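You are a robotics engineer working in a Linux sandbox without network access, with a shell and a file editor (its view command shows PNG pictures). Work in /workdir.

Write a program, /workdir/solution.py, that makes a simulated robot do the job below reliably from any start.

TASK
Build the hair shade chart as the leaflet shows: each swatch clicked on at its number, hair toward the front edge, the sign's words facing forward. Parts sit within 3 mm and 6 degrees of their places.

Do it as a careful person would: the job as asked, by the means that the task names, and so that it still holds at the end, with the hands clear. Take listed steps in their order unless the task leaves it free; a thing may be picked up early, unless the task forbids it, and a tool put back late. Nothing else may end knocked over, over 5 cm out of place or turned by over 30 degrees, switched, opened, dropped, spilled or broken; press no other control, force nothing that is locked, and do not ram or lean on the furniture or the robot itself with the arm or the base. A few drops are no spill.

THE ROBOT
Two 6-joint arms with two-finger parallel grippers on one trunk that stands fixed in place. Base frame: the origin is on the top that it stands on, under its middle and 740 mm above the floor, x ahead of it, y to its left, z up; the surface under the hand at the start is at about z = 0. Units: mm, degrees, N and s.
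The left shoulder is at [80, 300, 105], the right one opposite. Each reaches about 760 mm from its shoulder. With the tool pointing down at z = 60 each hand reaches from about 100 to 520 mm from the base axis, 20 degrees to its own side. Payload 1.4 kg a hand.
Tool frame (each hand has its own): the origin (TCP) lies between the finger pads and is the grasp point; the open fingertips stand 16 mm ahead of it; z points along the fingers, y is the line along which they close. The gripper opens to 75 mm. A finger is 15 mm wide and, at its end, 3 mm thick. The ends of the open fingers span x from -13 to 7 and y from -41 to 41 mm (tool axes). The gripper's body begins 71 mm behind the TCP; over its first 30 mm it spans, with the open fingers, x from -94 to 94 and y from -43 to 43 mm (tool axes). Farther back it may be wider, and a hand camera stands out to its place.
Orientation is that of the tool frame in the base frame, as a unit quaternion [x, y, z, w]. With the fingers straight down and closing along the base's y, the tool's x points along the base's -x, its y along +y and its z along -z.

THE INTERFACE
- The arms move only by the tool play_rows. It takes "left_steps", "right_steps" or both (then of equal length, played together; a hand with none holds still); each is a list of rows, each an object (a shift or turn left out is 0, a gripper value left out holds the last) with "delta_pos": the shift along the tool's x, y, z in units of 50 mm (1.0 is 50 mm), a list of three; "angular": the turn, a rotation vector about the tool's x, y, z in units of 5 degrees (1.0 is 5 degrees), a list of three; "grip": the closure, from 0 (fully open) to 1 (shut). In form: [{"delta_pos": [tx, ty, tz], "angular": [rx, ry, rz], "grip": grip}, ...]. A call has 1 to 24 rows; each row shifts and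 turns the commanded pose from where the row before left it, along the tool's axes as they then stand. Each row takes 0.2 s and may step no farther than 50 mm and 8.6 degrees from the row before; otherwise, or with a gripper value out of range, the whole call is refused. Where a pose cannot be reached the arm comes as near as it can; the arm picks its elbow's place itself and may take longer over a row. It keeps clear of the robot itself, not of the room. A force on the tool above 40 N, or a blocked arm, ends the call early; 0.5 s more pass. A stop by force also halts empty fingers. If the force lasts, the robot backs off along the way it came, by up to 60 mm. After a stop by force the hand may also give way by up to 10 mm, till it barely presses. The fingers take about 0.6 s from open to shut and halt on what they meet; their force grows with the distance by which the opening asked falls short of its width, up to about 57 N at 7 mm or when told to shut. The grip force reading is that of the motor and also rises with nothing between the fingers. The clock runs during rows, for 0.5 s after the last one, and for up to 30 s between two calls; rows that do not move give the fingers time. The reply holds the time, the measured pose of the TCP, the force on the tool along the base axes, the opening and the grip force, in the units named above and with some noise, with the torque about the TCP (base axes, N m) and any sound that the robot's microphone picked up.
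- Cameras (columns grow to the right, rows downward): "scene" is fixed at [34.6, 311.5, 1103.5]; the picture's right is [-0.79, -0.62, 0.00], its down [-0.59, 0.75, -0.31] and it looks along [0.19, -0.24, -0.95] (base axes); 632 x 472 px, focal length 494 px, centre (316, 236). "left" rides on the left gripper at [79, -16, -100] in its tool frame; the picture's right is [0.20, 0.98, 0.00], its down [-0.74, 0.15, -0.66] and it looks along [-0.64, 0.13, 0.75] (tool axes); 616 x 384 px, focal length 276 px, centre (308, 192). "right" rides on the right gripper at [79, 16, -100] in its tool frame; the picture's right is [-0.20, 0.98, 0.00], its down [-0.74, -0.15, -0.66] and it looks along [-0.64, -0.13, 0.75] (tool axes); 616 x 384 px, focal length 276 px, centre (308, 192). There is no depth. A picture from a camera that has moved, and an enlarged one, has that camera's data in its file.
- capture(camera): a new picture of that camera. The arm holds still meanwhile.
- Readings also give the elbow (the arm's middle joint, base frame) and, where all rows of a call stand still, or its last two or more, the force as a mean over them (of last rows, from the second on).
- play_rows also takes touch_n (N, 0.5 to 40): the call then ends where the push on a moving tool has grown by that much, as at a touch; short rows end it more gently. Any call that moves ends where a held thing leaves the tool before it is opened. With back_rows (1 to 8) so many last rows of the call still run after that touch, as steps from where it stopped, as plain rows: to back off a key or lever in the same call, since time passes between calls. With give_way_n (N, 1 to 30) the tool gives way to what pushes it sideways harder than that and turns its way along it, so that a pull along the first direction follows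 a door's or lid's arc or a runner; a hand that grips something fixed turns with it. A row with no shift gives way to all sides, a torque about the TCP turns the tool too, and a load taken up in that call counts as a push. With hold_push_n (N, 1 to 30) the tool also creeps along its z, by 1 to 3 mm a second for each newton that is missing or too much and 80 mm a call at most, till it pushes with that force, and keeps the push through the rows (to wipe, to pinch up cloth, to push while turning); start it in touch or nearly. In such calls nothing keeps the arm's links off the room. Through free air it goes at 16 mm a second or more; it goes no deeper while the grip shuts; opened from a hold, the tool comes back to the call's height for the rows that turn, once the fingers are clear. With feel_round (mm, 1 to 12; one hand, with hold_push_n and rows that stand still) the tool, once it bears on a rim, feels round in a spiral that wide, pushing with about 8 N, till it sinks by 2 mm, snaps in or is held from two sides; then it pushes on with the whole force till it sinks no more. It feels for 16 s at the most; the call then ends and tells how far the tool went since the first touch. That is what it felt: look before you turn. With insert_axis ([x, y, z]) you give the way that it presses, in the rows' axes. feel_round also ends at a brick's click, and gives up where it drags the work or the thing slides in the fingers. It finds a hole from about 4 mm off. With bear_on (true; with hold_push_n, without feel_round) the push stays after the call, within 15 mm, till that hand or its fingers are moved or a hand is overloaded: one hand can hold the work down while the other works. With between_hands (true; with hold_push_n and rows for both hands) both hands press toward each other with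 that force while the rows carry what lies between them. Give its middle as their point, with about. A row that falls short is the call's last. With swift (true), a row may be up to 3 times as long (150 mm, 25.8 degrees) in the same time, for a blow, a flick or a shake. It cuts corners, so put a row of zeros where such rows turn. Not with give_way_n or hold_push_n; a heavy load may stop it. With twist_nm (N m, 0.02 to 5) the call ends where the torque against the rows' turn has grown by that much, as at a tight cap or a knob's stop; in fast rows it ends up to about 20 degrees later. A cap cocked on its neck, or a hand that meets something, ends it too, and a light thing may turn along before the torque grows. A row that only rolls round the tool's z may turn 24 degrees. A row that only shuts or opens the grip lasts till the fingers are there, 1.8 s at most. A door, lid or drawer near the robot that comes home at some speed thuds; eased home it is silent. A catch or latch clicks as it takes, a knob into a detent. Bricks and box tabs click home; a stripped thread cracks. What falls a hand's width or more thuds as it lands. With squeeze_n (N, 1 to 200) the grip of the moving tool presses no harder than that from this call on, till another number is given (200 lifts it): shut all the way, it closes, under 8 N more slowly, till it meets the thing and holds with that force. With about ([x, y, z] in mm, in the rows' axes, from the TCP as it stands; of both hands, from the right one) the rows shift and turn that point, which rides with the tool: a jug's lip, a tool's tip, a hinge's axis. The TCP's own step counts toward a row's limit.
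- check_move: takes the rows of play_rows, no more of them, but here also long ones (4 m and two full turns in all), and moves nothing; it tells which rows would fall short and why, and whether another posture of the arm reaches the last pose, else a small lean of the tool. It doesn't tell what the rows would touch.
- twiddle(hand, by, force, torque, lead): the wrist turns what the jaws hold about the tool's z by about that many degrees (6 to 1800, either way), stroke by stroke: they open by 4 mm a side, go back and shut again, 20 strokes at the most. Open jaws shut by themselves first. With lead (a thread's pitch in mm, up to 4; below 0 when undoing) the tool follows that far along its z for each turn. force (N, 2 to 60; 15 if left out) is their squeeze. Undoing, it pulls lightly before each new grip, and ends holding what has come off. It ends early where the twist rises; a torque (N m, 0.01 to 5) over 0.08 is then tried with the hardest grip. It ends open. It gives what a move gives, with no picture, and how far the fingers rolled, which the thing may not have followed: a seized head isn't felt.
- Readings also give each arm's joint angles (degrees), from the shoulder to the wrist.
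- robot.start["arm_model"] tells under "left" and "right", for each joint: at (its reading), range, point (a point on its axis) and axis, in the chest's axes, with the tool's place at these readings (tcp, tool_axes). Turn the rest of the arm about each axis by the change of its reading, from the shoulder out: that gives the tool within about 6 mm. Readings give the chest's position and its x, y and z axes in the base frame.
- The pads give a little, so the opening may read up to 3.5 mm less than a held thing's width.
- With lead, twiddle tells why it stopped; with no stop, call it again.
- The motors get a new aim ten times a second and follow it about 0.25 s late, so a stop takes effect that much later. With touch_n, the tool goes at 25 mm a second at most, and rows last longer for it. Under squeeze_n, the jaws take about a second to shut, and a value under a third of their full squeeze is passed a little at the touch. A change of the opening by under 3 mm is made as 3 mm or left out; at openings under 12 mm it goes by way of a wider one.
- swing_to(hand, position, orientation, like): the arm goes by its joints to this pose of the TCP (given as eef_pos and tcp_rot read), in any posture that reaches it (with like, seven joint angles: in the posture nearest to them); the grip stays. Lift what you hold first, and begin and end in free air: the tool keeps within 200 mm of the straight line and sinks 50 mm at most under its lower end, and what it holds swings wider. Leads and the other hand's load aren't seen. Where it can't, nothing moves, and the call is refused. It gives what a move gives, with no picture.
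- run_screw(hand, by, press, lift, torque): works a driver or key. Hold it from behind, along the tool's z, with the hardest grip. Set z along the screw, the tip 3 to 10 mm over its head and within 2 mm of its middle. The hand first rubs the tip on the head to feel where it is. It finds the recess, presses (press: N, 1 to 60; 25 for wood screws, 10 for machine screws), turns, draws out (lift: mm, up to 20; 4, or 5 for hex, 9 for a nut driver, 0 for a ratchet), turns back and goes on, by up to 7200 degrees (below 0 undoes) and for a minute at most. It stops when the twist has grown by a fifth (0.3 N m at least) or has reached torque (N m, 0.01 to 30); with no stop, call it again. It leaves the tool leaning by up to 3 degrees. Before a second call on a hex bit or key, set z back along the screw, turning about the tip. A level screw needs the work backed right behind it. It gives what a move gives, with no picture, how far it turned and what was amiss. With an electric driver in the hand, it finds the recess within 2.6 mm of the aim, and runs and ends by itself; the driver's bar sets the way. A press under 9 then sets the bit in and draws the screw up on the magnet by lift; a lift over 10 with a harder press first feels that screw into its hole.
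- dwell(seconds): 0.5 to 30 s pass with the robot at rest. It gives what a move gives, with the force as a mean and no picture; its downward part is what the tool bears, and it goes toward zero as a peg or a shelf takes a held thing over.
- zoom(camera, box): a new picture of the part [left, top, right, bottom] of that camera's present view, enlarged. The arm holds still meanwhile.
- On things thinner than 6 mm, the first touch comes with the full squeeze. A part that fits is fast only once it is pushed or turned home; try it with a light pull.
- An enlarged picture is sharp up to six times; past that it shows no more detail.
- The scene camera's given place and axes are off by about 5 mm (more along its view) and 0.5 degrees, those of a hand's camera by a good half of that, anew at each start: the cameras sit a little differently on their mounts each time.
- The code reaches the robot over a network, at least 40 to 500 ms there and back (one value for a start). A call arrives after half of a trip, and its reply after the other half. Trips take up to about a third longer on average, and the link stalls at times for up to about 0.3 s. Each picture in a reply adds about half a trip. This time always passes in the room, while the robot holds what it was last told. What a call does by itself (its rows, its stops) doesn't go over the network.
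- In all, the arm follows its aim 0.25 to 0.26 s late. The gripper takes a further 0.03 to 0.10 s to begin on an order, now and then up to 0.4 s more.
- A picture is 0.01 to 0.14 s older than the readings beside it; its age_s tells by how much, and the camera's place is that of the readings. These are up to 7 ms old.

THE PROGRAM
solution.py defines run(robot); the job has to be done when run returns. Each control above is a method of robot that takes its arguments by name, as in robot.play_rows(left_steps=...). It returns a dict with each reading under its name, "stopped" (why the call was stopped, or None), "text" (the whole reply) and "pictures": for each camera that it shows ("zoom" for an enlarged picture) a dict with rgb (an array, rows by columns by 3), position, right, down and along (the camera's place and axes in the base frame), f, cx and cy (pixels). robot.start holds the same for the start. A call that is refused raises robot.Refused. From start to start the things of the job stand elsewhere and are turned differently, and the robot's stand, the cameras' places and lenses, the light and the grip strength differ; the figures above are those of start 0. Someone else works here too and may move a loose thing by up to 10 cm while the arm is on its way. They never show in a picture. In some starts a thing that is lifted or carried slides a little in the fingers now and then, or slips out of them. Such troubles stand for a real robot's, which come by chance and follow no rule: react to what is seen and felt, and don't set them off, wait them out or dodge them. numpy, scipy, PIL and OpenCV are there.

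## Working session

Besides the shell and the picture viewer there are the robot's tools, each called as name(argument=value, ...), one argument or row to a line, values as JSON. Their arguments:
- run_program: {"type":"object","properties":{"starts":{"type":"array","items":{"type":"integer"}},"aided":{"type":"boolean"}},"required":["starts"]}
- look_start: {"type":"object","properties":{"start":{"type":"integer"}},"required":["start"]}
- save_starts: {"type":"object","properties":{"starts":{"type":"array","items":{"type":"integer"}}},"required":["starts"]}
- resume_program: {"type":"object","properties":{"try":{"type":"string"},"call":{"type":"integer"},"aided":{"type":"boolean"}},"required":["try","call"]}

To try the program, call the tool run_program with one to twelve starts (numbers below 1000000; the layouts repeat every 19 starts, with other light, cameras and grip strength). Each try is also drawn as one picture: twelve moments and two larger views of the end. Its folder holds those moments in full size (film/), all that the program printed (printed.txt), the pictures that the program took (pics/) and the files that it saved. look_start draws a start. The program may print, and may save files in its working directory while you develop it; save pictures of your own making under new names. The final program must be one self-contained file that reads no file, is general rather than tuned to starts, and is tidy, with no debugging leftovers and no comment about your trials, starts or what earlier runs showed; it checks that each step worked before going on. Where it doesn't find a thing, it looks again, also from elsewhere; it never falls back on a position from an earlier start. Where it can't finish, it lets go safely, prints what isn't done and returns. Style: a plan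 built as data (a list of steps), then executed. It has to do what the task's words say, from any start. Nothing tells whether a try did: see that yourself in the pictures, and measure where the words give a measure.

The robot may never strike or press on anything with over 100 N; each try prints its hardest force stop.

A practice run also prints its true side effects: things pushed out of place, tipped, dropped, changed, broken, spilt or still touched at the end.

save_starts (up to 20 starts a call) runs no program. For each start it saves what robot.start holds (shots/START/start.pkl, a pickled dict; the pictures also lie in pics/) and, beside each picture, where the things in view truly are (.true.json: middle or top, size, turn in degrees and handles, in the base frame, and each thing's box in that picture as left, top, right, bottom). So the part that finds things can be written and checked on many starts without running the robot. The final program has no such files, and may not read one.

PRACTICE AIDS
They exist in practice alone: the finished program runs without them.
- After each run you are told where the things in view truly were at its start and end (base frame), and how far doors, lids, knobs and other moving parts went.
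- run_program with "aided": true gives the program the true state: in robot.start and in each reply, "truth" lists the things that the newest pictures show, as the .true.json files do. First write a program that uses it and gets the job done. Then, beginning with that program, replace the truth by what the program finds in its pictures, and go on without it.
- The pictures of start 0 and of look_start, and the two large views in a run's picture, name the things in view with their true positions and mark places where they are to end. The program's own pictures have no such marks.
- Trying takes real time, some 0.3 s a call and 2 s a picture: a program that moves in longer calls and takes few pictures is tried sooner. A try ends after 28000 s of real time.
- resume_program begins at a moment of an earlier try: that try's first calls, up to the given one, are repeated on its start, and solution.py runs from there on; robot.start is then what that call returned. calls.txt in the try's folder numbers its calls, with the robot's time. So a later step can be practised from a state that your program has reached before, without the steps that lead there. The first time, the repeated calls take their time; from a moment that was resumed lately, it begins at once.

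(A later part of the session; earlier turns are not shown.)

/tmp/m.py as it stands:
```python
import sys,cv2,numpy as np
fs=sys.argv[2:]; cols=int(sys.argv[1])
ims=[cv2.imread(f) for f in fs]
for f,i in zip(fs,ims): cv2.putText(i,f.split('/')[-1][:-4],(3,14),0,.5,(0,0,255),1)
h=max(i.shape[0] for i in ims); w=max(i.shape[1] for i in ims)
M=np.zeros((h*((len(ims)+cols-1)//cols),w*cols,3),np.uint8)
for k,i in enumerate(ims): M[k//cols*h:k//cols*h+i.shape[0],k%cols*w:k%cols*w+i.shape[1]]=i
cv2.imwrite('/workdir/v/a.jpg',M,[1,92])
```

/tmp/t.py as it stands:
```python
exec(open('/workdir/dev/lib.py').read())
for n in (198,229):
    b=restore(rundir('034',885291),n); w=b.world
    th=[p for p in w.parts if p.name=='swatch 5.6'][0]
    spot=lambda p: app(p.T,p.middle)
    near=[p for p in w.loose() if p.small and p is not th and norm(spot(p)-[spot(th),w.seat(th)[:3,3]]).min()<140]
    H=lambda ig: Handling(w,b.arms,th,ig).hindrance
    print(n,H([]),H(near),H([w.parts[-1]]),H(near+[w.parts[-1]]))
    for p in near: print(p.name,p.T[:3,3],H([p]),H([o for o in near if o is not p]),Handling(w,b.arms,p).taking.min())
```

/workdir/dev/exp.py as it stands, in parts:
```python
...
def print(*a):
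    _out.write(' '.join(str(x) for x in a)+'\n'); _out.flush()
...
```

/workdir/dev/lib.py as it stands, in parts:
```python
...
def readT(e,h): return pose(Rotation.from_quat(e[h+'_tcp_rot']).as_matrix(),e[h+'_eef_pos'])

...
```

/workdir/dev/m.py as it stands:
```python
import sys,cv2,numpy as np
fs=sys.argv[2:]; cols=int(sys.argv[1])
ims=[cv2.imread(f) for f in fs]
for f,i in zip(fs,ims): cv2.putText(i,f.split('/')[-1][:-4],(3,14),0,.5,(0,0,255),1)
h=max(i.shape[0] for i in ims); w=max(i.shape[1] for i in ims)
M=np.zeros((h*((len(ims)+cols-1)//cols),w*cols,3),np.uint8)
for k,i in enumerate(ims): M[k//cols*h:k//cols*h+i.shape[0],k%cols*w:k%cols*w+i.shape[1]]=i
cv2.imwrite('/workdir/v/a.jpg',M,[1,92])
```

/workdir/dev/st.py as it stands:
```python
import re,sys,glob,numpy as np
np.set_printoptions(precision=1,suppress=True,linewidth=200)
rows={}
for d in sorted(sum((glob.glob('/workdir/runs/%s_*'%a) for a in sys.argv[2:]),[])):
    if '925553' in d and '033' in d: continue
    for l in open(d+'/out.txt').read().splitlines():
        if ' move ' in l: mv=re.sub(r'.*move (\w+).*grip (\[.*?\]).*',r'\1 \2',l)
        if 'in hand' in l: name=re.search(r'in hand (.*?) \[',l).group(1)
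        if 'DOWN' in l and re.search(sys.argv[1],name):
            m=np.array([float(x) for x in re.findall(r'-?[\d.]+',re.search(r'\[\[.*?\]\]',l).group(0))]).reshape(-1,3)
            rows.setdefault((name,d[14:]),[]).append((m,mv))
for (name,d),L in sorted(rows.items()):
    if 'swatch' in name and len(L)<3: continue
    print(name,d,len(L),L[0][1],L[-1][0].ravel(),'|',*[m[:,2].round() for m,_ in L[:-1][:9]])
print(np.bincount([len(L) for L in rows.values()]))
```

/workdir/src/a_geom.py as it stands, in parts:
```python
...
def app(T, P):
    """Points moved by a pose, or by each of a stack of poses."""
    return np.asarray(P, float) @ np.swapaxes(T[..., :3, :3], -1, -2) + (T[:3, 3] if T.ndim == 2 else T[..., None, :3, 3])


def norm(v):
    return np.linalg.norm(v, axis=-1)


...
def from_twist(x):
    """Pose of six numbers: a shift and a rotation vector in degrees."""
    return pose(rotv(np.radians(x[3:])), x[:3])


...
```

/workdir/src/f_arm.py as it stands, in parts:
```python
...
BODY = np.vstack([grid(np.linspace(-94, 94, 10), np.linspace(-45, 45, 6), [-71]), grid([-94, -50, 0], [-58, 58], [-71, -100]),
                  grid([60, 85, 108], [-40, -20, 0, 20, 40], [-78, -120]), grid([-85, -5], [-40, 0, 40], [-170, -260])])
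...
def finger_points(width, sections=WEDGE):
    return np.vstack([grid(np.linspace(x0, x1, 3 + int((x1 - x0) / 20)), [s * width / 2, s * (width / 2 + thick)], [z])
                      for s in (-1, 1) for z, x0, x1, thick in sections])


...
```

```bash
cd /workdir && sed -i "s/'034'/34/" /tmp/t.py && python3 /tmp/t.py; sed -n 60,321p src/f_arm.py; awk '$1>=478 && $1<=483' runs/034_start885291/out.txt | cut -c1-170
```

```text
198 10.125359247896379 0.13697020766524892 10.125359247896379 0.13697020766524892
swatch 8.3 [ 313.34 -181.33    5.9 ] 10.125359247896379 0.13697020766524892 0.010893037438105267
swatch 9.5 [ 313.23 -234.49    6.  ] 10.125359247896379 0.13697020766524892 0.009039573254297776
swatch S1 [ 399.44 -181.42    5.9 ] 10.125359247896379 0.13697020766524892 6.357054829566395
right post [ 418.79 -141.35   76.54] 0.13697020766524892 10.125359247896379 0.14329568680743074
229 10.125359247896379 0.1367105968975039 10.125359247896379 0.1367105968975039
right post [ 418.79 -141.35   76.54] 0.1367105968975039 10.125359247896379 0.14369290890889003
    def ik(self, T):
        """Joint angles for poses. Out of reach, the elbow comes out straight."""
        R = T[..., :3, :3]
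        x, y, z = np.moveaxis(T[..., :3, 3] - R @ self.tip - self.foot, -1, 0)
        turn = np.arctan2(y, x)
        c, s = np.cos(turn)[..., None], np.sin(turn)[..., None]
        out, across = c * R[..., 0, :] + s * R[..., 1, :], c * R[..., 1, :] - s * R[..., 0, :]
        pitch = np.arctan2(out[..., 2], R[..., 2, 2]) % (2 * np.pi)
        span = z + 1j * np.hypot(x, y) - self.wrist * np.exp(1j * pitch) - self.shoulder
        bend = np.arccos(np.clip((abs(span) ** 2 - self.upper ** 2 - self.fore ** 2) / (2 * self.upper * self.fore), -1, 1))
        lift, elbow = np.angle(span / (self.upper + self.fore * np.exp(1j * bend))), bend - np.radians(self.kink)
        return np.degrees(np.stack([self.side * turn, lift, elbow, pitch - lift - elbow,
                                    np.pi / 2 - self.side * np.arcsin(np.clip(across[..., 2], -1, 1)),
                                    self.side * np.arctan2(across[..., 0], across[..., 1])], -1))

    def room(self, q):
        """Degrees left to the nearest joint limit. A nearly straight elbow counts as one, and so does the hand near the upper arm."""
        shoulder, elbow = np.split(self.joints(q)[..., :2, :], 2, -2)
        balls, along = app(self.fk(q), BULGES[:, :3] * (1, self.side, 1)) - shoulder, unit(elbow - shoulder)
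        apart = norm(balls - np.maximum((balls * along).sum(-1, keepdims=True), 0) * along) - BULGES[:, 3]
        return np.concatenate([q - self.limits[:, 0], self.limits[:, 1] - q, (q[..., 2:3] + self.kink - 10) / 3, apart / 2.5], -1).min(-1)

    def jacobian(self, q):
        """The tool's twist, in its own axes, for a degree of each joint."""
        return np.array([to_twist(T) for T in inv(self.fk(q)) @ self.fk(q + 0.01 * np.eye(6))]).T / 0.01


class Correction:
    """Where the tool truly is for given joint readings, learnt from pictures by a Kalman filter.

    The state holds the stand's offset, each joint's offset and sag, and a smooth remainder at the tool.
    """

    WAVES = 40

    def __init__(self, chain):
        rng = np.random.default_rng(0)
        self.chain, self.phases = chain, rng.uniform(0, 2 * np.pi, self.WAVES)
        self.waves = rng.normal(size=(self.WAVES, 6)) / (25, 30, 50, 40, 40, 70)
        sigma = np.r_[12, 12, 2, 0.3, 0.3, 0.6, np.tile([1.8, 0.4, 0.4, 0.4, 0.4], 6), 1, 1, 1, 0.3, 0.3, 0.3,
                      np.tile([1.5, 1.5, 1, 0.3, 0.3, 0.3], self.WAVES) * np.sqrt(2 / self.WAVES)]
        self.x, self.P = np.zeros(len(sigma)), np.diag(sigma ** 2)

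    def terms(self, q):
        loads = np.r_[1, np.sin(np.radians(np.r_[np.cumsum(q[1:4]), q[4] - 90]))]
        return loads, np.r_[1, np.cos(self.waves @ q + self.phases)]

    def errors(self, q):
        loads, waves = self.terms(q)
        return from_twist(self.x[:6]), self.x[6:36].reshape(6, 5) @ loads, from_twist(waves @ self.x[36:].reshape(-1, 6))

    def tool(self, q):
        stand, offsets, rest = self.errors(q)
        return stand @ self.chain.fk(q + offsets) @ rest

    def readings(self, T, near):
        """The joint readings that go with true poses, taking the errors as they are near some readings."""
        stand, offsets, rest = self.errors(near)
        return self.chain.ik(inv(stand) @ T @ inv(rest)) - offsets

    def slopes(self, q):
        T, (loads, waves) = self.tool(q), self.terms(q)
        stand = np.array([to_twist(inv(T) @ from_twist(d) @ T) for d in 0.01 * np.eye(6)]).T / 0.01
        return np.c_[stand, np.kron(self.chain.jacobian(q + self.errors(q)[1]), loads), np.kron(waves, np.eye(6))]

    def doubt(self, q):
        H = self.slopes(q)
        return H @ self.P @ H.T

    def learn(self, q, T, cov):
        before, noise = self.x, 4 * cov + np.diag([0.4, 0.4, 0.4, 0.12, 0.12, 0.12]) ** 2
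        for _ in range(2):
            H = self.slopes(q)
            gain = self.P @ H.T @ inv(H @ self.P @ H.T + noise)
            self.x = before + gain @ (to_twist(inv(self.tool(q)) @ T) + H @ (self.x - before))
        self.P = self.P - gain @ H @ self.P


class Setback(Exception):
    """A move did not do what it should."""


class Link:
    """The robot, with its latest readings and how often it was stopped. Clicks are put down to the part being worked on."""

    def __init__(self, robot):
        self.robot, self.state, self.stops, self.work = robot, robot.start, 0, None

    def call(self, name, **arguments):
        try:
            reply = getattr(self.robot, name)(**arguments)
        except self.robot.Refused as refusal:
            raise Setback(f"{name} was refused: {refusal}") from refusal
        called(name, arguments, reply)  #D
        if "left_eef_pos" in reply:
            self.state = reply
        snapped, popped = (str(reply.get("heard")).rfind(sound) for sound in ("snap", "pop"))
        if self.work and snapped != popped:
            self.work.clicked = snapped > popped
        if reply.get("stopped") or "out of reach" in reply["text"]:
            self.stops += 1
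            raise Setback(reply.get("stopped") or "the arm fell short")
        return reply

    def view(self, camera, zoom=1):
        """A camera's view, put together from enlarged pictures wherever it shows the table."""
        whole = self.call("capture", camera=camera)["pictures"][camera]
        view = View(whole)
        if zoom == 1:
            return view
        tile, uv = view.size / zoom, np.clip(view.project(grid(*np.linspace(*TABLE, 20).T, [0, 80])), 1, view.size - 1)
        cells = np.unique((uv - uv.min(0)) // (tile - 3), axis=0)
        boxes = [np.r_[start, start + tile].tolist() for start in np.minimum(uv.min(0) + cells * (tile - 3), view.size - tile)]
        return View(stitch(whole, [self.call("zoom", camera=camera, box=box)["pictures"]["zoom"] for box in boxes], zoom))


class Arm:
    """One arm. Joint angles are always as read; poses of the tool are always true ones."""

    def __init__(self, link, hand):
        self.link, self.hand = link, hand
        self.chain = Chain(link.state["arm_model"][hand], link.state["chest position"])
        self.correction, self.fix = Correction(self.chain), np.eye(4)
        self.aim, self.droop, self.anchored = self.q, np.zeros(6), None
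        self.held = self.hold = self.first_hold = self.taken_at = None
        view = View(link.state["pictures"][hand])
        view.T = inv(self.read_pose) @ view.T
        fingers = fit([view], [(finger_shape(self.width), np.eye(4))], shift(*view.T[:3, 3]), (2.5, 2.5, 2.5, 0.15, 0.15, 0.15))
        self.mount = inv(fingers.move) @ view.T if fingers.score > 0.5 else view.T

    def reading(self, name):
        return np.array(self.link.state[f"{self.hand}_{name}"], float)

    @property
    def read_pose(self):
        return pose(Rotation.from_quat(self.reading("tcp_rot")).as_matrix(), self.reading("eef_pos"))

    @property
    def q(self):
        return self.chain.ik(self.read_pose)

    @property
    def width(self):
        return float(self.reading("gripper_width"))

    @property
    def tool(self):
        return self.correction.tool(self.q) @ self.fix

    def heed_stops(self):
        """Narrows the range of each joint whose reading is far off, since it meets its stop that much earlier."""
        offsets = 1.5 * self.correction.errors(REST)[1]
        self.chain.limits -= np.c_[np.minimum(0, offsets + 3), np.maximum(0, offsets - 3)]

    def angles(self, T):
        q = self.q
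        for _ in range(3):
            q = self.correction.readings(T @ inv(self.fix), q)
        return q

    def misses(self, points, T):
        """How far some points of the held part are from where they would be at a pose."""
        return app(self.tool @ self.hold, points) - app(T, points)

    def push(self, force, at):
        """How far the joints' aims must lead for a force at a point."""
        T = self.tool
        wrench = np.r_[force @ T[:3, :3], np.degrees(1) ** -1 * np.cross(at - T[:3, 3], force) @ T[:3, :3]]
        return np.degrees(self.chain.jacobian(self.q).T @ wrench) / STIFFNESS

    def anchor(self):
        """Rows are steps from the commanded pose, which a stop shifts and which slowly drifts. This sets it to a known one again.

        A cramped arm refuses that; then the pose as read has to do till the next time.
        """
        adrift = gap(self.chain.fk(self.aim), self.read_pose)[0] > 15 or np.abs(self.droop).max() > 1.3
        if adrift or self.anchored != self.link.stops:
            self.aim, self.droop, self.anchored = self.q, np.zeros(6), None
            with contextlib.suppress(Setback):
                self.link.call("swing_to", hand=self.hand, position=list(self.reading("eef_pos")),
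                               orientation=list(self.reading("tcp_rot")), like=list(self.reading("joint angles")))
                self.anchored = self.link.stops

    def play(self, path, width=None):
        """Plays one row for each set of joint angles."""
        limits = self.chain.limits + (0.5, -0.5)
        limits[2, 0] = 5 - self.chain.kink
        aims = [self.aim]
        for q in np.clip(np.array(path) + self.droop, *limits.T):
            distance, angle = gap(self.chain.fk(aims[-1]), self.chain.fk(q))
            aims += list(np.linspace(aims[-1], q, int(max(distance / 48, angle / 8.3)) + 2)[1:])
        poses = self.chain.fk(np.array(aims))
        rows = [{"delta_pos": list(x[:3] / 50), "angular": list(x[3:] / 5)} for x in map(to_twist, inv(poses[:-1]) @ poses[1:])]
        if width is not None:
            rows[0]["grip"] = float(np.clip(1 - width / 75, 0, 1))
        for first in range(0, len(rows), 24):
            self.link.call("play_rows", **{self.hand + "_steps": rows[first:first + 24]})
        self.aim = aims[-1]

    def paced(self, corners, speed):
        """Rows through some sets of joint angles, at a share of the top speed, with a soft start and end."""
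        corners = [self.aim - self.droop] + list(corners)
        fine = np.vstack([np.linspace(a, b, 20) for a, b in zip(corners, corners[1:])])
        poses = self.chain.fk(fine)
        steps = inv(poses[:-1]) @ poses[1:]
        turns = np.degrees(Rotation.from_matrix(steps[:, :3, :3]).magnitude())
        effort = np.r_[0, np.cumsum(np.maximum(norm(steps[:, :3, 3]) / 47, turns / 8.1) + 1e-6)] / speed
        count = np.arange(int(effort[-1] + 2.7))
        marks = np.cumsum(np.minimum(1, 0.37 * (1 + np.minimum(count, count[::-1]))))
        return np.array([np.interp(marks / marks[-1] * effort[-1], effort, joint) for joint in fine.T]).T

    def shaken(self, q):
        """Rows that sway round some joint angles less and less, which leaves no joint stuck by friction."""
        return q + np.outer([1, -0.8, 0.62, -0.48, 0.36, -0.26, 0.17, -0.09, 0], 1.7 * SLACK * (1, 1, -1, 1, 1, 1))

    def straight(self, poses, speed):
        """Rows along straight lines through some poses, each joint's aim leading by what its friction takes."""
        poses = [self.correction.tool(self.aim - self.droop) @ self.fix, *poses]
        path = self.paced([self.angles(between(A, B, s)) for A, B in zip(poses, poses[1:]) for s in (1 / 3, 2 / 3, 1)], speed)
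        trends = itertools.accumulate(np.diff([self.q, *path], axis=0), lambda trend, step: np.clip(trend + step / 0.4, -1, 1),
                                      initial=np.zeros(6))
        return path + LAG * np.array(list(trends))[1:]

    def glide(self, T, speed=0.25, width=None):
        self.play(self.straight([T], speed), width)

    def settle(self, *poses, width=None):
        """Brings the tool to a pose nearby, by way of others, as closely as its friction allows."""
        q = self.angles(poses[-1])
        if self.chain.room(q) < 0:
            raise Setback("it is out of reach")
        path = self.straight(poses, 0.22)[:-1] if gap(self.tool, poses[-1])[0] > 5 else []
        self.play([*path, *self.shaken(q)], width)
        note("   settle", to_twist(inv(poses[-1]) @ self.tool), q - self.q, self.droop)  #D
        distance, miss = gap(self.tool, poses[-1])[0], q - self.q
        if distance > 9:
            self.anchored = None
            raise Setback("the hand is held up")
        if distance < 4.5 or self.tool[2, 3] < poses[-1][2, 3] - distance / 2:
            self.droop = self.droop + 0.8 * miss - 0.45 * np.clip(miss, -0.25, 0.25)
        self.anchor()

    def grip(self, width):
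        self.play([self.aim - self.droop] * 2, width)

    def mask(self, view, q):
        """Masks the arm, at some joint angles, in another camera's view."""
        joints = np.vstack([self.chain.foot, self.chain.joints(q)])
        for a, b in zip(joints, joints[1:]):
            view.cover(np.vstack([end + grid(*[[-38, 38]] * 3) @ Rz(self.chain.side * q[0]).T for end in (a, b)]))
        for piece in BODY, *np.split(finger_points(self.width), 2):
            view.cover(app(self.correction.tool(q), piece))

    def view(self, zoom=1):
        """A picture of the hand's camera with the gripper masked."""
        view, T = self.link.view(self.hand, zoom), self.tool
        view.T = T @ self.mount
        for finger in np.split(finger_points(self.width, FINGER), 2):
            view.cover(app(T, finger[finger[:, 2] > -5]), 3 * zoom)
            view.cover(app(T, finger[finger[:, 2] < -4]), 4 * zoom)
        view.cover(app(T, grid([-94, 5], [-60, 60], [-66, -80])), 5 * zoom)
        return view
478 1077   look left True [-0. -0.65 0.5 -0. -0.1 0.03] sigma [1.47 1.48 1.36 0.35 0.36 0.35] 0.74 1566
478 1077   lying left post [-0.19 -0.68 -0.28 -0.37 0.06 0.64] [0.82 0.77 0.35]
478 1077   RESULT left post [-0.21 -0.92 -0.28 -0.38 0.05 0.64]
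478 1077 == CHECKPOINT right post real 1717 cpu 193 rss 560
478 1077  move right 5.93 False  [ 319.92 -362.47 15. ] -10 90 grip [0. 0.71 0.71] [ 0. 0. 16.]
481 1100   look right False [-0.58 0.92 0.05 -0.27 -0.12 -0.13] sigma [2.01 2. 1.61 0.44 0.44 0.42] 0.61 2367
481 1100   lying right post [ 5.65 -8.37 0.61 0.94 0.44 0.28] [0.58 0.32 0. ]
481 1100   lying right post [ 5.92 -10.52 0.43 4.18 4.76 0.97] [0.64 0.36 0. ]
481 1100   DISMISS right post [ 418.79 -141.35 76.54]
481 1100   hunt right post [ 434.01 -152.66 5.9 ] -125 0 [0.82 0.86 0.17 0.26]
481 1100 == CHECKPOINT right post real 1754 cpu 209 rss 560
481 1100  move right 0.02 True  [463.72 -37.7 16. ] 179 0 grip [-0.26 0. -0.97] [ 0. 0. 54.]
483 1106   look right False [ 0.04 0.66 -0.67 -0.08 0.01 -0.07] sigma [1.36 1.36 1.32 0.35 0.36 0.34] 0.74 608
483 1106   lying right post [ 0.07 0.18 -0.09 -0.32 0.37 1.05] [0.92 0.74 0.35]
```

```bash
cd /workdir && grep "right post\|left post" runs/034_start885291/out.txt | cut -c1-170 | head -40; d=runs/034_start885291; ls $d/*cal.jpg; python3 dev/m.py 2 $(ls $d/*cal.jpg | sed -n '3,5p') $d/s0481_lying.jpg
```

```text
16 15   hunt left post [ 431.46 -360.85 6. ] -93 0 [0.82 0.83 0.7 0.5 ]
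16 15   hunt right post [ 432.78 -152.47 8.86] 142 15 [0.97 0.73 0. 0.09]
25 70   review right post [ 0.3 -0.08 -0. -0. -0. 1.96] [0.69 0.5 0. 0.71] [ 418.79 -141.35 76.54]
27 74   review left post [ 0.18 -0.08 -0. -0. -0. -1.21] [0.74 0.84 0.7 0.99] [ 431.46 -360.85 6. ]
29 78   review left post [-0.02 0.05 -0. -0. -0. 0.24] [0.88 0.84 0.35 0.99] [ 431.46 -360.85 6. ]
104 230   confirm left post [-0. 0.01 -0. -0. 0. 0.1 ] [0.82 0.83 0.7 ]
104 230   confirm right post [ 0.01 0.03 0. -0. -0. -0.02] [0.96 0.72 0. ]
196 421   confirm left post [ 0.02 -0.01 -0. -0. 0. 0.07] [0.82 0.84 0.7 ]
196 421   confirm right post [ 0.05 0. 0. 0. -0. 0.09] [0.96 0.73 0. ]
244 546   confirm left post [-0.01 -0.01 -0. -0. 0. -0.11] [0.82 0.82 0.7 ]
244 546   confirm right post [ 0.15 0.03 -0. -0. 0. 0.37] [0.96 0.74 0. ]
262 585   confirm left post [ 0. -0.02 -0. -0. 0. -0.16] [0.82 0.83 0.7 ]
262 585   confirm right post [ 0.15 0.08 -0. -0. -0. 0.26] [0.96 0.75 0. ]
280 625   confirm left post [-0.02 -0.01 -0. -0. 0. -0.1 ] [0.82 0.83 0.7 ]
280 625   confirm right post [ 0.14 0.07 -0. -0. 0. 0.38] [0.96 0.74 0. ]
298 666   confirm left post [-0.01 -0.02 -0. -0. 0. -0.09] [0.83 0.83 0.7 ]
298 666   confirm right post [ 0.14 0.07 -0. -0. 0. 0.31] [0.96 0.74 0. ]
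450 1004   confirm left post [-0.05 -0.02 -0. -0. 0. -0.11] [0.83 0.83 0.7 ]
450 1004   confirm right post [ 0.12 -0. -0. -0. -0. 0.21] [0.96 0.73 0. ]
452 1020 == CHECKPOINT left post real 1623 cpu 187 rss 560
455 1026   lying left post [-0.59 -0.11 -0.17 -0.13 0.6 -4.33] [0.9 0.88 0.35]
460 1038   in hand left post [-1.11 -0.17 -0.87 -0.2 -0.16 -0.01] [0.5 0.94 0. ]
463 1043 == CHECKPOINT left post real 1662 cpu 191 rss 560
467 1052   lying left post [ 0.02 -0.02 0.02 -0.22 0.18 1.3 ] [0.93 0.83 0.35]
472 1064   in hand left post [-0.52 -0.13 -0.31 0.02 1.07 -0.17] [0.56 0.75 0.35]
474 1068   in hand left post [-0.79 -0.11 -0.05 -0.14 1.05 -0.12] [0.56 0.65 0.35]
478 1077   lying left post [-0.19 -0.68 -0.28 -0.37 0.06 0.64] [0.82 0.77 0.35]
478 1077   RESULT left post [-0.21 -0.92 -0.28 -0.38 0.05 0.64]
478 1077 == CHECKPOINT right post real 1717 cpu 193 rss 560
481 1100   lying right post [ 5.65 -8.37 0.61 0.94 0.44 0.28] [0.58 0.32 0. ]
481 1100   lying right post [ 5.92 -10.52 0.43 4.18 4.76 0.97] [0.64 0.36 0. ]
481 1100   DISMISS right post [ 418.79 -141.35 76.54]
481 1100   hunt right post [ 434.01 -152.66 5.9 ] -125 0 [0.82 0.86 0.17 0.26]
481 1100 == CHECKPOINT right post real 1754 cpu 209 rss 560
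483 1106   lying right post [ 0.07 0.18 -0.09 -0.32 0.37 1.05] [0.92 0.74 0.35]
488 1116   in hand right post [-0.27 -0.32 -0.04 -0.05 -0.12 0.18] [0.46 0.76 0. ]
490 1120   in hand right post [-0.42 -0.25 0.14 0.21 -0.1 0.11] [0.48 0.68 0. ]
495 1132   lying right post [ 0.74 0.08 -0.01 0.28 -1.12 -1.39] [0.81 0.89 0.35]
495 1132   RESULT right post [-1.43 -0.26 -0.01 -0.3 1.11 -1.39]
509 1146   confirm left post [ 0.72 0.35 0. 0. -0. 0.93] [0.54 0.74 0.35]
runs/034_start885291/s0021_cal.jpg
runs/034_start885291/s0023_cal.jpg
runs/034_start885291/s0025_cal.jpg
runs/034_start885291/s0027_cal.jpg
runs/034_start885291/s0029_cal.jpg
runs/034_start885291/s0033_cal.jpg
runs/034_start885291/s0035_cal.jpg
runs/034_start885291/s0037_cal.jpg
runs/034_start885291/s0039_cal.jpg
runs/034_start885291/s0041_cal.jpg
```

View /workdir/v/a.jpg

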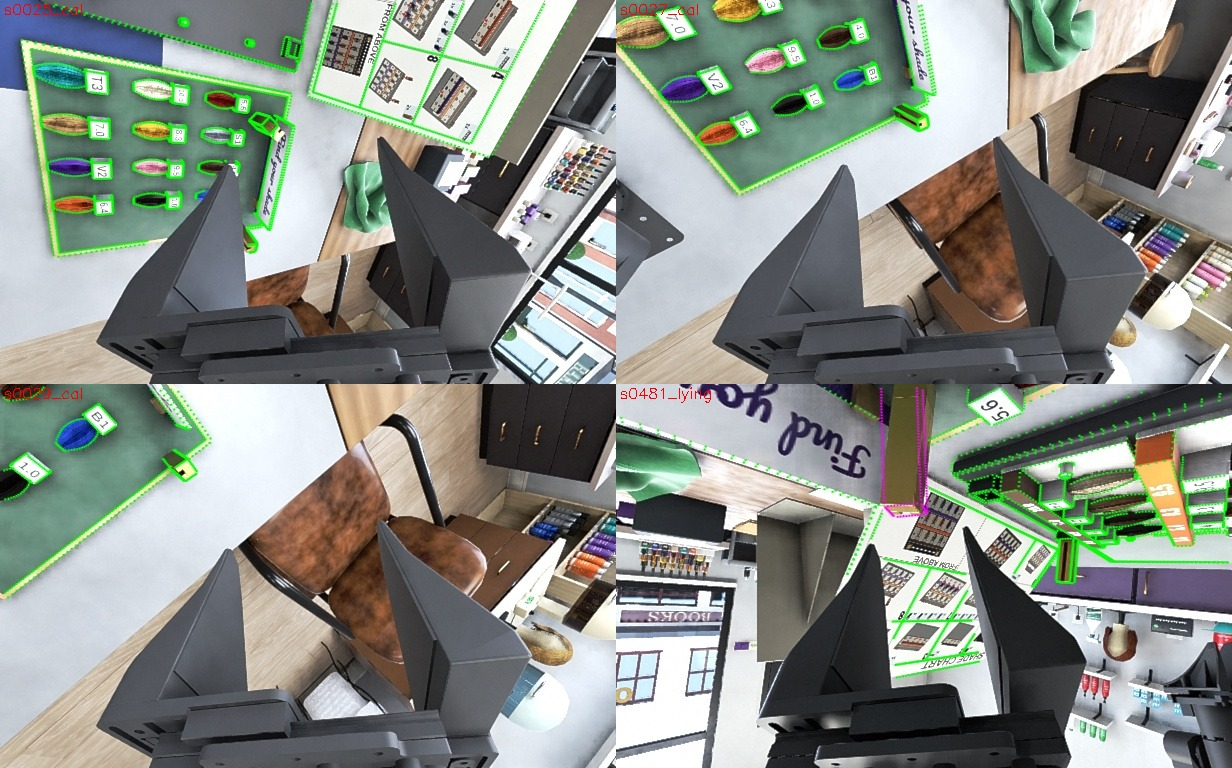

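```bash
cd /workdir && cat > /tmp/t.py <<'EOF'
import glob,re,numpy as np,collections
D=collections.defaultdict(list)
for f in sorted(glob.glob('/workdir/runs/03[1-4]_*/out.txt')):
    if '033_start925553' in f: continue
    for l in open(f):
        m=re.match(r'(\d+) \d+\s+review (.*?) \[(.*?)\] \[(.*?)\] (.*)',l)
        if m:
            k=[x for x in ('tray','strip','swatch','post','sign') if x in m[2]][0]; v=np.array(m[4].split(),float)
            if v[3]>0.35: D[k].append((v[1],v[0]+v[1]+v[2]/2,f[14:-8],m[1],m[2],m[3],m[4]))
for k,v in D.items():
    v.sort(); print(k,len(v),np.percentile([x[0] for x in v],[2,5,10,50]),np.percentile([x[1] for x in v],[2,5,10,50]))
    for x in v[:7]: print('   ',x[2:])
EOF
python3 /tmp/t.py; awk '$1>=215 && $1<=262' runs/034_start375417/out.txt | grep -v "settle\|confirm"| cut -c1-150 | head -50
```

```text
tray 88 [0.7874 0.83   0.84   0.88  ] [1.1348 1.2    1.22   1.32  ]
    ('031_start142', '39', 'left tray', '-0.11 0.35 -0. 0. 0. -0. ', '0.39 0.75 0. 0.63')
    ('034_start925553', '44', 'left tray', ' 0.13 -0.06 0. 0. -0. -0.24', '0.32 0.78 0. 0.38')
    ('034_start925553', '42', 'left tray', ' 0.22 0.17 0. 0. -0. -0.07', '0.44 0.79 0. 0.62')
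    ('031_start150', '41', 'left tray', ' 0.24 -0.04 0. -0. 0. 0.09', '0.31 0.81 0. 0.48')
    ('031_start150', '39', 'left tray', ' 0.11 0.26 0. 0. -0. 0.02', '0.4 0.83 0. 0.61')
    ('032_start153', '40', 'left tray', ' 0.19 -0.01 -0. 0. 0. -0.11', '0.45 0.83 0. 0.61')
    ('032_start166', '41', 'left tray', '-0.18 -0.3 -0. 0. -0. -0.07', '0.31 0.84 0. 0.37')
swatch 507 [0.6312 0.673  0.7    0.82  ] [1.2662 1.396  1.478  1.765 ]
    ('032_start160', '20', 'swatch 4.0', ' 0.82 1.5 -0. -0. 0. 0.23', '0.42 0.52 0. 0.64')
    ('032_start160', '20', 'swatch S1', '-0.09 0.25 0. -0. -0. 0.06', '0.52 0.57 0.27 0.91')
    ('033_start923204', '22', 'swatch S1', ' 0.03 0.26 0. -0. -0. -0.91', '0.42 0.6 0.22 0.81')
    ('033_start923204', '22', 'swatch 5.6', ' 0.45 0.3 -0. -0. -0. -0.85', '0.58 0.6 0.31 0.91')
    ('032_start160', '20', 'swatch 8.3', '-0.07 0.42 0. -0. -0. 0.12', '0.51 0.61 0.4 0.91')
    ('034_start375417', '27', 'swatch 4.0', ' 0.2 -0. 0. -0. -0. -0.69', '0.58 0.61 0.52 0.91')
    ('031_start151', '22', 'swatch 4.0', ' 0.15 0.1 -0. -0. -0. 0.11', '0.47 0.62 0.35 0.74')
post 89 [0.4664 0.594  0.664  0.8   ] [1.142 1.312 1.437 1.785]
    ('034_start925553', '18', 'right post', '-3.43 -2.56 -0. 0. -0. 1.42', '0. 0.19 0. 0.99')
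    ('034_start925553', '25', 'left post', '-2.29 -0.83 0. 0. -0. 0.04', '0.63 0.36 0. 0.66')
    ('034_start885291', '25', 'right post', ' 0.3 -0.08 -0. -0. -0. 1.96', '0.69 0.5 0. 0.71')
    ('031_start151', '30', 'right post', '-0.08 0.03 -0. -0. -0. -2.19', '0.86 0.54 0.35 0.99')
    ('031_start440044', '20', 'left post', ' 0.14 0.83 -0. -0. -0. -1.28', '0.86 0.59 0.7 0.99')
    ('031_start143', '30', 'left post', '-0.33 0.19 -0. 0. 0. -1.7 ', '0.95 0.6 0.35 0.99')
    ('033_start923204', '30', 'right post', ' 0.4 -0.63 -0. -0. -0. 1.16', '0.61 0.61 0.41 0.99')
sign 47 [0.5584 0.573  0.606  0.72  ] [1.0484 1.078  1.273  1.665 ]
    ('032_start160', '20', 'sign', '-0.22 1.8 0. -0. 0. 0.12', '0.34 0.54 0.98 1. ')
    ('033_start923204', '22', 'sign', '-0.54 1.65 -0. 0. 0. -0.14', '0.34 0.56 0.79 1. ')
    ('032_start166', '27', 'sign', '-0.31 -0.06 -0. -0. -0. 0.21', '0.59 0.57 1.17 0.83')
    ('034_start375417', '25', 'sign', ' 0.24 0.57 0. -0. 0. 0.02', '0.39 0.58 1.2 1. ')
    ('031_start143', '22', 'sign', '-0.58 1.89 0. -0. 0. -0.08', '0.37 0.6 1.1 1. ')
    ('032_start160', '31', 'sign', '-0.45 -0.5 0. -0. 0. 0.44', '0.46 0.61 0.79 0.61')
    ('033_start923204', '28', 'sign', '-0.08 0.31 0. 0. 0. 0.1 ', '0.48 0.61 0.94 0.76')
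strip 153 [0.6304 0.67   0.68   0.76  ] [1.1016 1.15   1.18   1.38  ]
    ('032_start166', '41', 'natural strip', '0.75 0.3 0. 0. 0. 0.05', '0.4 0.61 0. 0.45')
    ('031_start150', '41', 'natural strip', '0.63 0.11 0. 0. 0. 0.09', '0.43 0.62 0. 0.53')
    ('032_start166', '41', 'warm strip', '-0.53 0.4 -0. 0. 0. 0.12', '0.7 0.62 0. 0.72')
    ('031_start150', '41', 'warm strip', '-0.37 0.06 0. 0. 0. 0.15', '0.75 0.63 0. 0.81')
    ('031_start151', '42', 'natural strip', ' 0.38 -0.25 0. -0. 0. -0.03', '0.5 0.64 0. 0.55')
    ('032_start166', '33', 'natural strip', '-0.06 -0.11 0. 0. 0. 0.21', '0.53 0.64 0. 0.77')
    ('031_start151', '42', 'fashion strip', '-0.24 -0.18 -0. -0. 0. 0.08', '0.73 0.65 0. 0.76')
215 549   chart [ 0.16 0.17 0. 0. -0. 0.04] 0.66 2311 [ 0.16 0.17 0. 0. -0. 0.04] 0.66
217 570 == CHECKPOINT swatch 5.6 real 860 cpu 73 rss 605
217 570  move right 0.26 True  [324.42 118.66 20.2 ] 2 0 grip [ 0.38 0. -0.92] [-4. 0. 9.5]
220 574   look right False [ 0.78 0.84 0.29 0.21 -0.17 0.01] sigma [1.4 1.4 1.29 0.34 0.35 0.34] 0.66 1142
220 574   lying swatch 5.6 [-0.51 0.01 0.58 0.09 -1.1 -0.43] [0.75 0.84 0.49]
222 580   width 19.1
225 587   look right True [-0.27 0.28 -0.26 0.01 0.15 0.1 ] sigma [1.47 1.47 1.33 0.35 0.36 0.35] 0.69 909
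225 587   in hand swatch 5.6 [-0.64 -0.64 -0.59 -0.05 -0.22 -0.24] [0.18 0.68 0.11]
227 591   look right True [-0.99 -0.54 0.36 0.2 0.19 0.17] sigma [1.15 1.16 1.15 0.31 0.31 0.3 ] 0.68 834
227 591   in hand swatch 5.6 [-0.44 -0.54 -0.8 -0.05 -0.49 -0.18] [0.19 0.74 0.12]
227 591   aim [[-1.61 0.08 0.7 ]]
228 595   aim [[-0.51 -0.66 0.97]]
229 599   DOWN [[-0.85 -0.47 4.77]] [-1.4 -1.3 1.6]
231 602   look right True [-0.9 -0.12 0.23 0.02 -0.08 0.13] sigma [1.07 1.07 1.08 0.29 0.29 0.28] 0.69 804
231 602   in hand swatch 5.6 [-0.48 -0.43 -0.74 -0.04 -0.47 -0.14] [0.19 0.79 0.12]
231 602   aim [[-0.79 -0.46 -2.14]]
232 607   DOWN [[-0.95 -0.47 4.64]] [-2.6 -0.4 2.6]
234 611   look right True [-1. -0.39 0.34 0.06 0.06 0.13] sigma [1.02 1.03 1.03 0.28 0.28 0.27] 0.7 805
234 611   in hand swatch 5.6 [-0.5 -0.43 -0.7 -0.05 -0.46 -0.15] [0.18 0.79 0.13]
234 611   aim [[-1.94 -0.75 -1.7 ]]
235 614   aim [[-1.6 -0.49 0.39]]
236 617   aim [[-1.5 -0.09 0.68]]
237 620   aim [[-1.59 -0.36 -0.4 ]]
239 627   DOWN [[-0.65 -0.13 4.87]] [-1.1 0.2 1.8]
241 630   look right True [-0.9 -0.39 0.18 0.06 -0. 0.02] sigma [0.99 1. 1.01 0.27 0.27 0.26] 0.71 826
241 630   in hand swatch 5.6 [-0.68 -0.35 -0.48 -0.04 -0.38 -0.11] [0.2 0.75 0.16]
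241 630   aim [[ 1.24 -0.08 0.57]]
243 636   aim [[ 0.53 -0.53 -1.7 ]]
244 639   DOWN [[-1.43 0.24 4.56]] [-2. -1.4 1.7]
246 643   look right True [ 0.11 0.15 -0.08 0. 0.06 0.03] sigma [0.99 0.99 0.99 0.26 0.27 0.26] 0.7 818
246 643   in hand swatch 5.6 [-0.68 -0.3 -0.43 -0.03 -0.42 -0.09] [0.2 0.75 0.15]
246 643   aim [[-0.16 -0.92 -0.35]]
247 647   aim [[-0.72 -1.03 -2.65]]
248 650   aim [[ 0.01 -0.08 -1.23]]
249 654   DOWN [[-0.55 0.09 4.21]] [-0.8 0.8 3.7]
251 657   look right True [ 0.45 0.34 0.03 -0.01 -0.06 -0.1 ] sigma [0.97 0.97 0.97 0.26 0.26 0.25] 0.71 842
251 657   in hand swatch 5.6 [-0.75 -0.29 -0.34 -0.03 -0.17 -0.1 ] [0.19 0.78 0.14]
251 657   aim [[-0.14 -1. 0.6 ]]
252 661   aim [[-0.2 0.18 0.76]]
253 665   DOWN [[ 0.04 -1.56 4.72]] [-0.8 0.1 1.6]
255 669   look right True [-0.61 -0.17 0.28 0.07 -0.05 0.08] sigma [0.95 0.96 0.96 0.25 0.26 0.25] 0.7 811
255 669   in hand swatch 5.6 [-0.61 -0.24 -0.65 -0.04 -0.6 -0.07] [0.19 0.8 0.18]
255 669   aim [[-3.11 -0.34 -1.74]]
256 673   aim [[-2.89 -0.95 -1.07]]
257 676   aim [[-2.42 -0.5 2.09]]
258 678   aim [[-2.66 0.33 -2.2 ]]
260 685   DOWN [[-0.14 0.1 5.05]] [-1.9 -0.8 2.8]
262 689   look right True [-0.88 -0.25 0.59 0.03 0.06 0.16] sigma [0.95 0.95 0.95 0.25 0.25 0.25] 0.71 853
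262 689   in hand swatch 5.6 [-0.78 -0.22 -0.39 -0.03 -0.35 -0.06] [0.19 0.76 0.16]
262 689   aim [[2.81 0.51 2.88]]
```

```bash
cd /workdir && d=runs/034_start375417; awk '$1>=262 && $1<=278' $d/out.txt | grep -v "confirm"| cut -c1-150 | head -30; python3 dev/m.py 2 $d/s0227_held.jpg $d/s0231_held.jpg $d/my/0231_right.png $(ls $d/s02[67]*_lying.jpg | head -1); python3 dev/st.py swatch 031 032 033 034 | grep "^swatch 5.6" | cut -c1-150
```

```text
262 689   look right True [-0.88 -0.25 0.59 0.03 0.06 0.16] sigma [0.95 0.95 0.95 0.25 0.25 0.25] 0.71 853
262 689   in hand swatch 5.6 [-0.78 -0.22 -0.39 -0.03 -0.35 -0.06] [0.19 0.76 0.16]
262 689   aim [[2.81 0.51 2.88]]
263 693    settle [-1.83 -0.34 1.29 -0.05 -0.53 0.22] [ 0.1 0.22 -0.58 0.74 -0.4 -0.01] [-0.15 0.49 -1.02 -0.26 0.71 -0.05]
264 694   aim [[ 1.5 -0.99 -1.23]]
265 697    settle [-0.02 -0.17 -0.1 0.13 0.05 -0.04] [-0. -0.14 0.28 -0.29 -0.03 -0.01] [0. 0. 0. 0. 0. 0.]
265 697   aim [[-0.03 -0.22 0.09]]
266 700   DOWN [[-2.21 1.18 1.41]] [ 0.3 -0.1 2.6]
269 704   look right True [-0.18 0.32 0.48 0.07 0.07 0.03] sigma [0.99 0.99 0.97 0.26 0.26 0.25] 0.72 912
269 704   lying swatch 5.6 [-0.6 0.03 1.55 -0.09 -2.21 -1.59] [0.61 0.86 0.41]
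269 704   RESULT swatch 5.6 [-0.27 0.03 1.56 -0.17 -2.21 -1.59]
270 709    settle [ 0.45 -0.49 0.38 -0.04 0.17 -0.07] [ 0.06 0.11 -0.3 0.15 0.17 0.11] [-0. -0.05 0.11 -0.12 -0.01 -0. ]
271 713    !! {'heard': 'snap'}
271 713   pressed 24 True
271 713 == CHECKPOINT swatch 6.4 real 1139 cpu 77 rss 605
271 713  move right 1.52 False  [ 232.08 -340.18 6. ] 80 0 grip [-0.13 0. -0.99] [-1. 0. 9.5]
273 720   look right False [ 1.07 0.05 0.36 -0.1 0.28 0.09] sigma [1.68 1.65 1.38 0.39 0.39 0.37] 0.75 683
273 720   lying swatch 6.4 [-0.21 0.13 0.61 0.05 -0.69 -0.41] [0.81 0.86 0.56]
274 724    settle [ 0.41 0.02 -0.11 0.07 0.17 -0.13] [-0.08 -0.06 0.04 -0.15 -0.09 0.04] [ 0.02 -0.01 -0.01 -0.07 0.05 0.04]
275 726   width 18.7
278 733   look right False [-0.59 0.06 0.24 0.29 -0.01 -0.23] sigma [1.49 1.52 1.37 0.38 0.39 0.37] 0.8 484
278 733   in hand swatch 6.4 [ 0.53 0.02 0.7 -0.01 -0.6 0. ] [0.22 0.84 0.05]
swatch 5.6 034_start375417 8 right [ 0.38 0. -0.92] [-2.2  1.2  1.4] | [5.] [5.] [5.] [5.] [4.] [5.] [5.]
```

View /workdir/v/a.jpg

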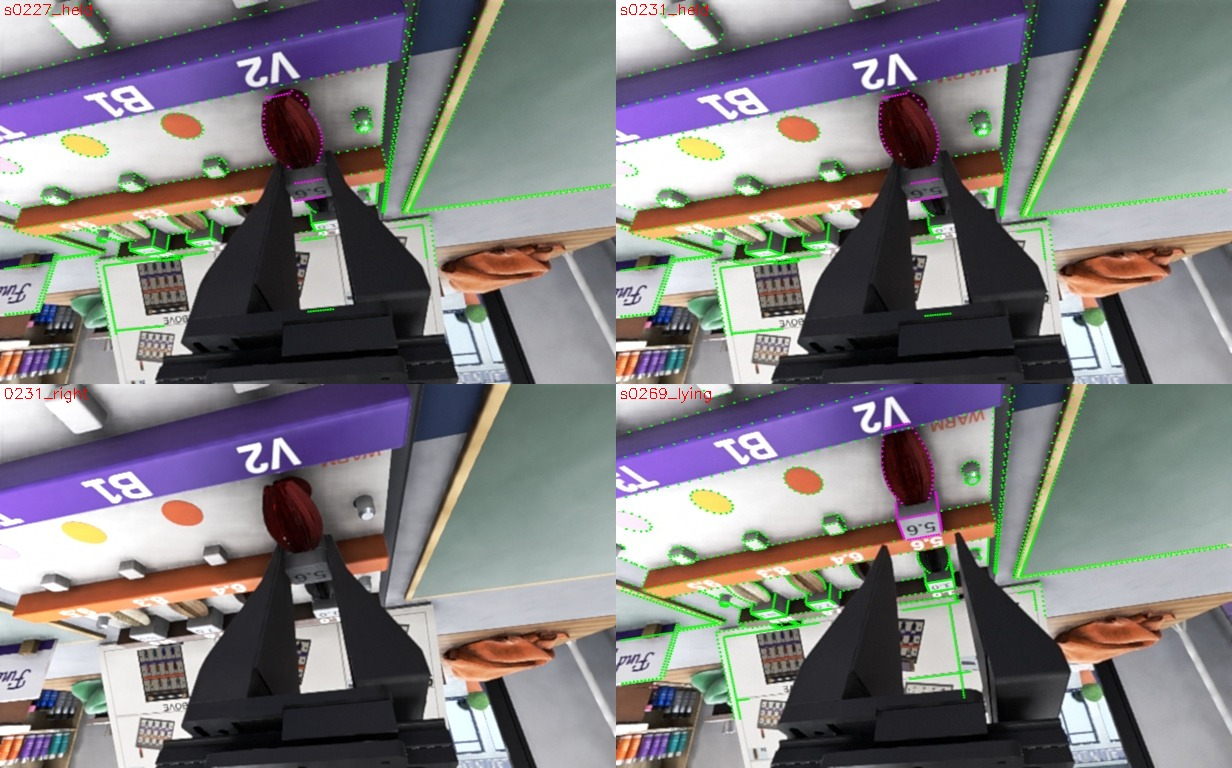

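```bash
cd /workdir && sed -n 1,94p dev/lib.py | cut -c1-220 | grep -n "def \|SURVEYS" ; cat > /tmp/t.py <<'EOF'
exec(open('/workdir/dev/lib.py').read())
import glob
for d in sorted(glob.glob('/workdir/runs/03[1-4]_*')):
    st=pickle.load(open(d+'/start.pkl','rb')); prev=st; best=[]
    P=np.vstack([BODY,finger_points(40)])
    f=open(d+'/log.pkl','rb')
    while 1:
        try: n,name,a,r=pickle.load(f)
        except EOFError: break
        if name=='play_rows':
            h='left' if 'left_steps' in a else 'right'; T=readT(prev,h); m=1e9
            for row in a[h+'_steps']:
                T=T@from_twist(np.r_[np.array(row['delta_pos'])*50,np.array(row['angular'])*5]); m=min(m,norm(app(T,P)[:,:2]).min())
            best.append((round(m),n,h[0]))
        if 'left_eef_pos' in r: prev=r
    print(d[14:],sorted(best)[:3])
EOF
python3 /tmp/t.py
```

```text
4:def note(*a): print(*a)
6:def snap(*a): pass
7:def called(*a): pass
8:def make_parts(): return [p for s in make_plan() for p in s.parts]
9:def record(*a): pass
10:def loadpic(f):
14:def save(im,n='a'): cv2.imwrite(f'/workdir/v/{n}.png',np.ascontiguousarray(im[:,:,::-1]) if im.ndim==3 else im)
15:def tile(ims,cols):
20:def draw(v,parts,blockers=(),s=1,im=None,col=(0,255,0),text=None):
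29:def rect(v,F,xr,yr,s):
32:def runpics(run):
42:def readT(e,h): return pose(Rotation.from_quat(e[h+'_tcp_rot']).as_matrix(),e[h+'_eef_pos'])
44:def coverfingers(v,T,w):
49:def mosaic(s):
53:def truth(s):
58:def calls(d):
63:def pictures(d):
70:def rundir(r,s): return '/workdir/runs/%03d_start%d'%(r,s)
74:    def __init__(s,d,start,after=0):
82:    def __getattr__(s,name):
83:        def f(**kw):
93:SURVEYS=[(21,s) for s in (20, 330033, 110011, 550055, 27, 69, 80, 87, 86, 47, 2, 16)]+[(33,925553),(23,106),(33,448335),(29,119),(29,220022),(31,440044)]
031_start137 [(65, 141, 'r'), (65, 462, 'r'), (66, 142, 'r')]
031_start142 [(35, 360, 'r'), (60, 382, 'r'), (60, 384, 'r')]
031_start143 [(106, 115, 'r'), (107, 111, 'r'), (107, 113, 'r')]
031_start150 [(89, 135, 'r'), (90, 137, 'r'), (91, 139, 'r')]
031_start151 [(74, 155, 'r'), (74, 156, 'r'), (74, 157, 'r')]
031_start440044 [(53, 138, 'r'), (53, 139, 'r'), (53, 140, 'r')]
032_start153 [(92, 166, 'r'), (92, 167, 'r'), (92, 171, 'l')]
032_start154 [(98, 341, 'l'), (99, 353, 'r'), (99, 355, 'r')]
032_start157 [(112, 358, 'l'), (114, 356, 'l'), (116, 374, 'r')]
032_start159 [(66, 428, 'l'), (68, 429, 'l'), (68, 430, 'l')]
032_start160 [(93, 120, 'r'), (93, 123, 'r'), (93, 124, 'r')]
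032_start166 [(99, 451, 'r'), (100, 449, 'r'), (101, 461, 'r')]
033_start319963 [(85, 458, 'r'), (98, 482, 'r'), (100, 480, 'r')]
033_start448335 [(99, 463, 'r'), (99, 472, 'r'), (100, 465, 'r')]
033_start777518 [(113, 396, 'r'), (114, 118, 'l'), (114, 120, 'l')]
033_start861643 [(96, 473, 'r'), (97, 471, 'r'), (98, 481, 'r')]
033_start923204 [(93, 355, 'r'), (93, 357, 'r'), (94, 361, 'r')]
033_start925553 [(29, 659, 'r'), (41, 664, 'r'), (53, 637, 'r')]
034_start375417 [(99, 393, 'r'), (101, 395, 'r'), (101, 402, 'r')]
034_start555628 [(88, 116, 'r'), (88, 117, 'r'), (88, 118, 'r')]
034_start615200 [(79, 193, 'r'), (80, 191, 'r'), (80, 202, 'l')]
034_start885291 [(55, 349, 'l'), (59, 346, 'l'), (60, 348, 'l')]
034_start925553 [(73, 131, 'l'), (75, 132, 'l'), (76, 133, 'l')]
034_start926039 [(89, 113, 'r'), (89, 116, 'r'), (89, 117, 'r')]
```

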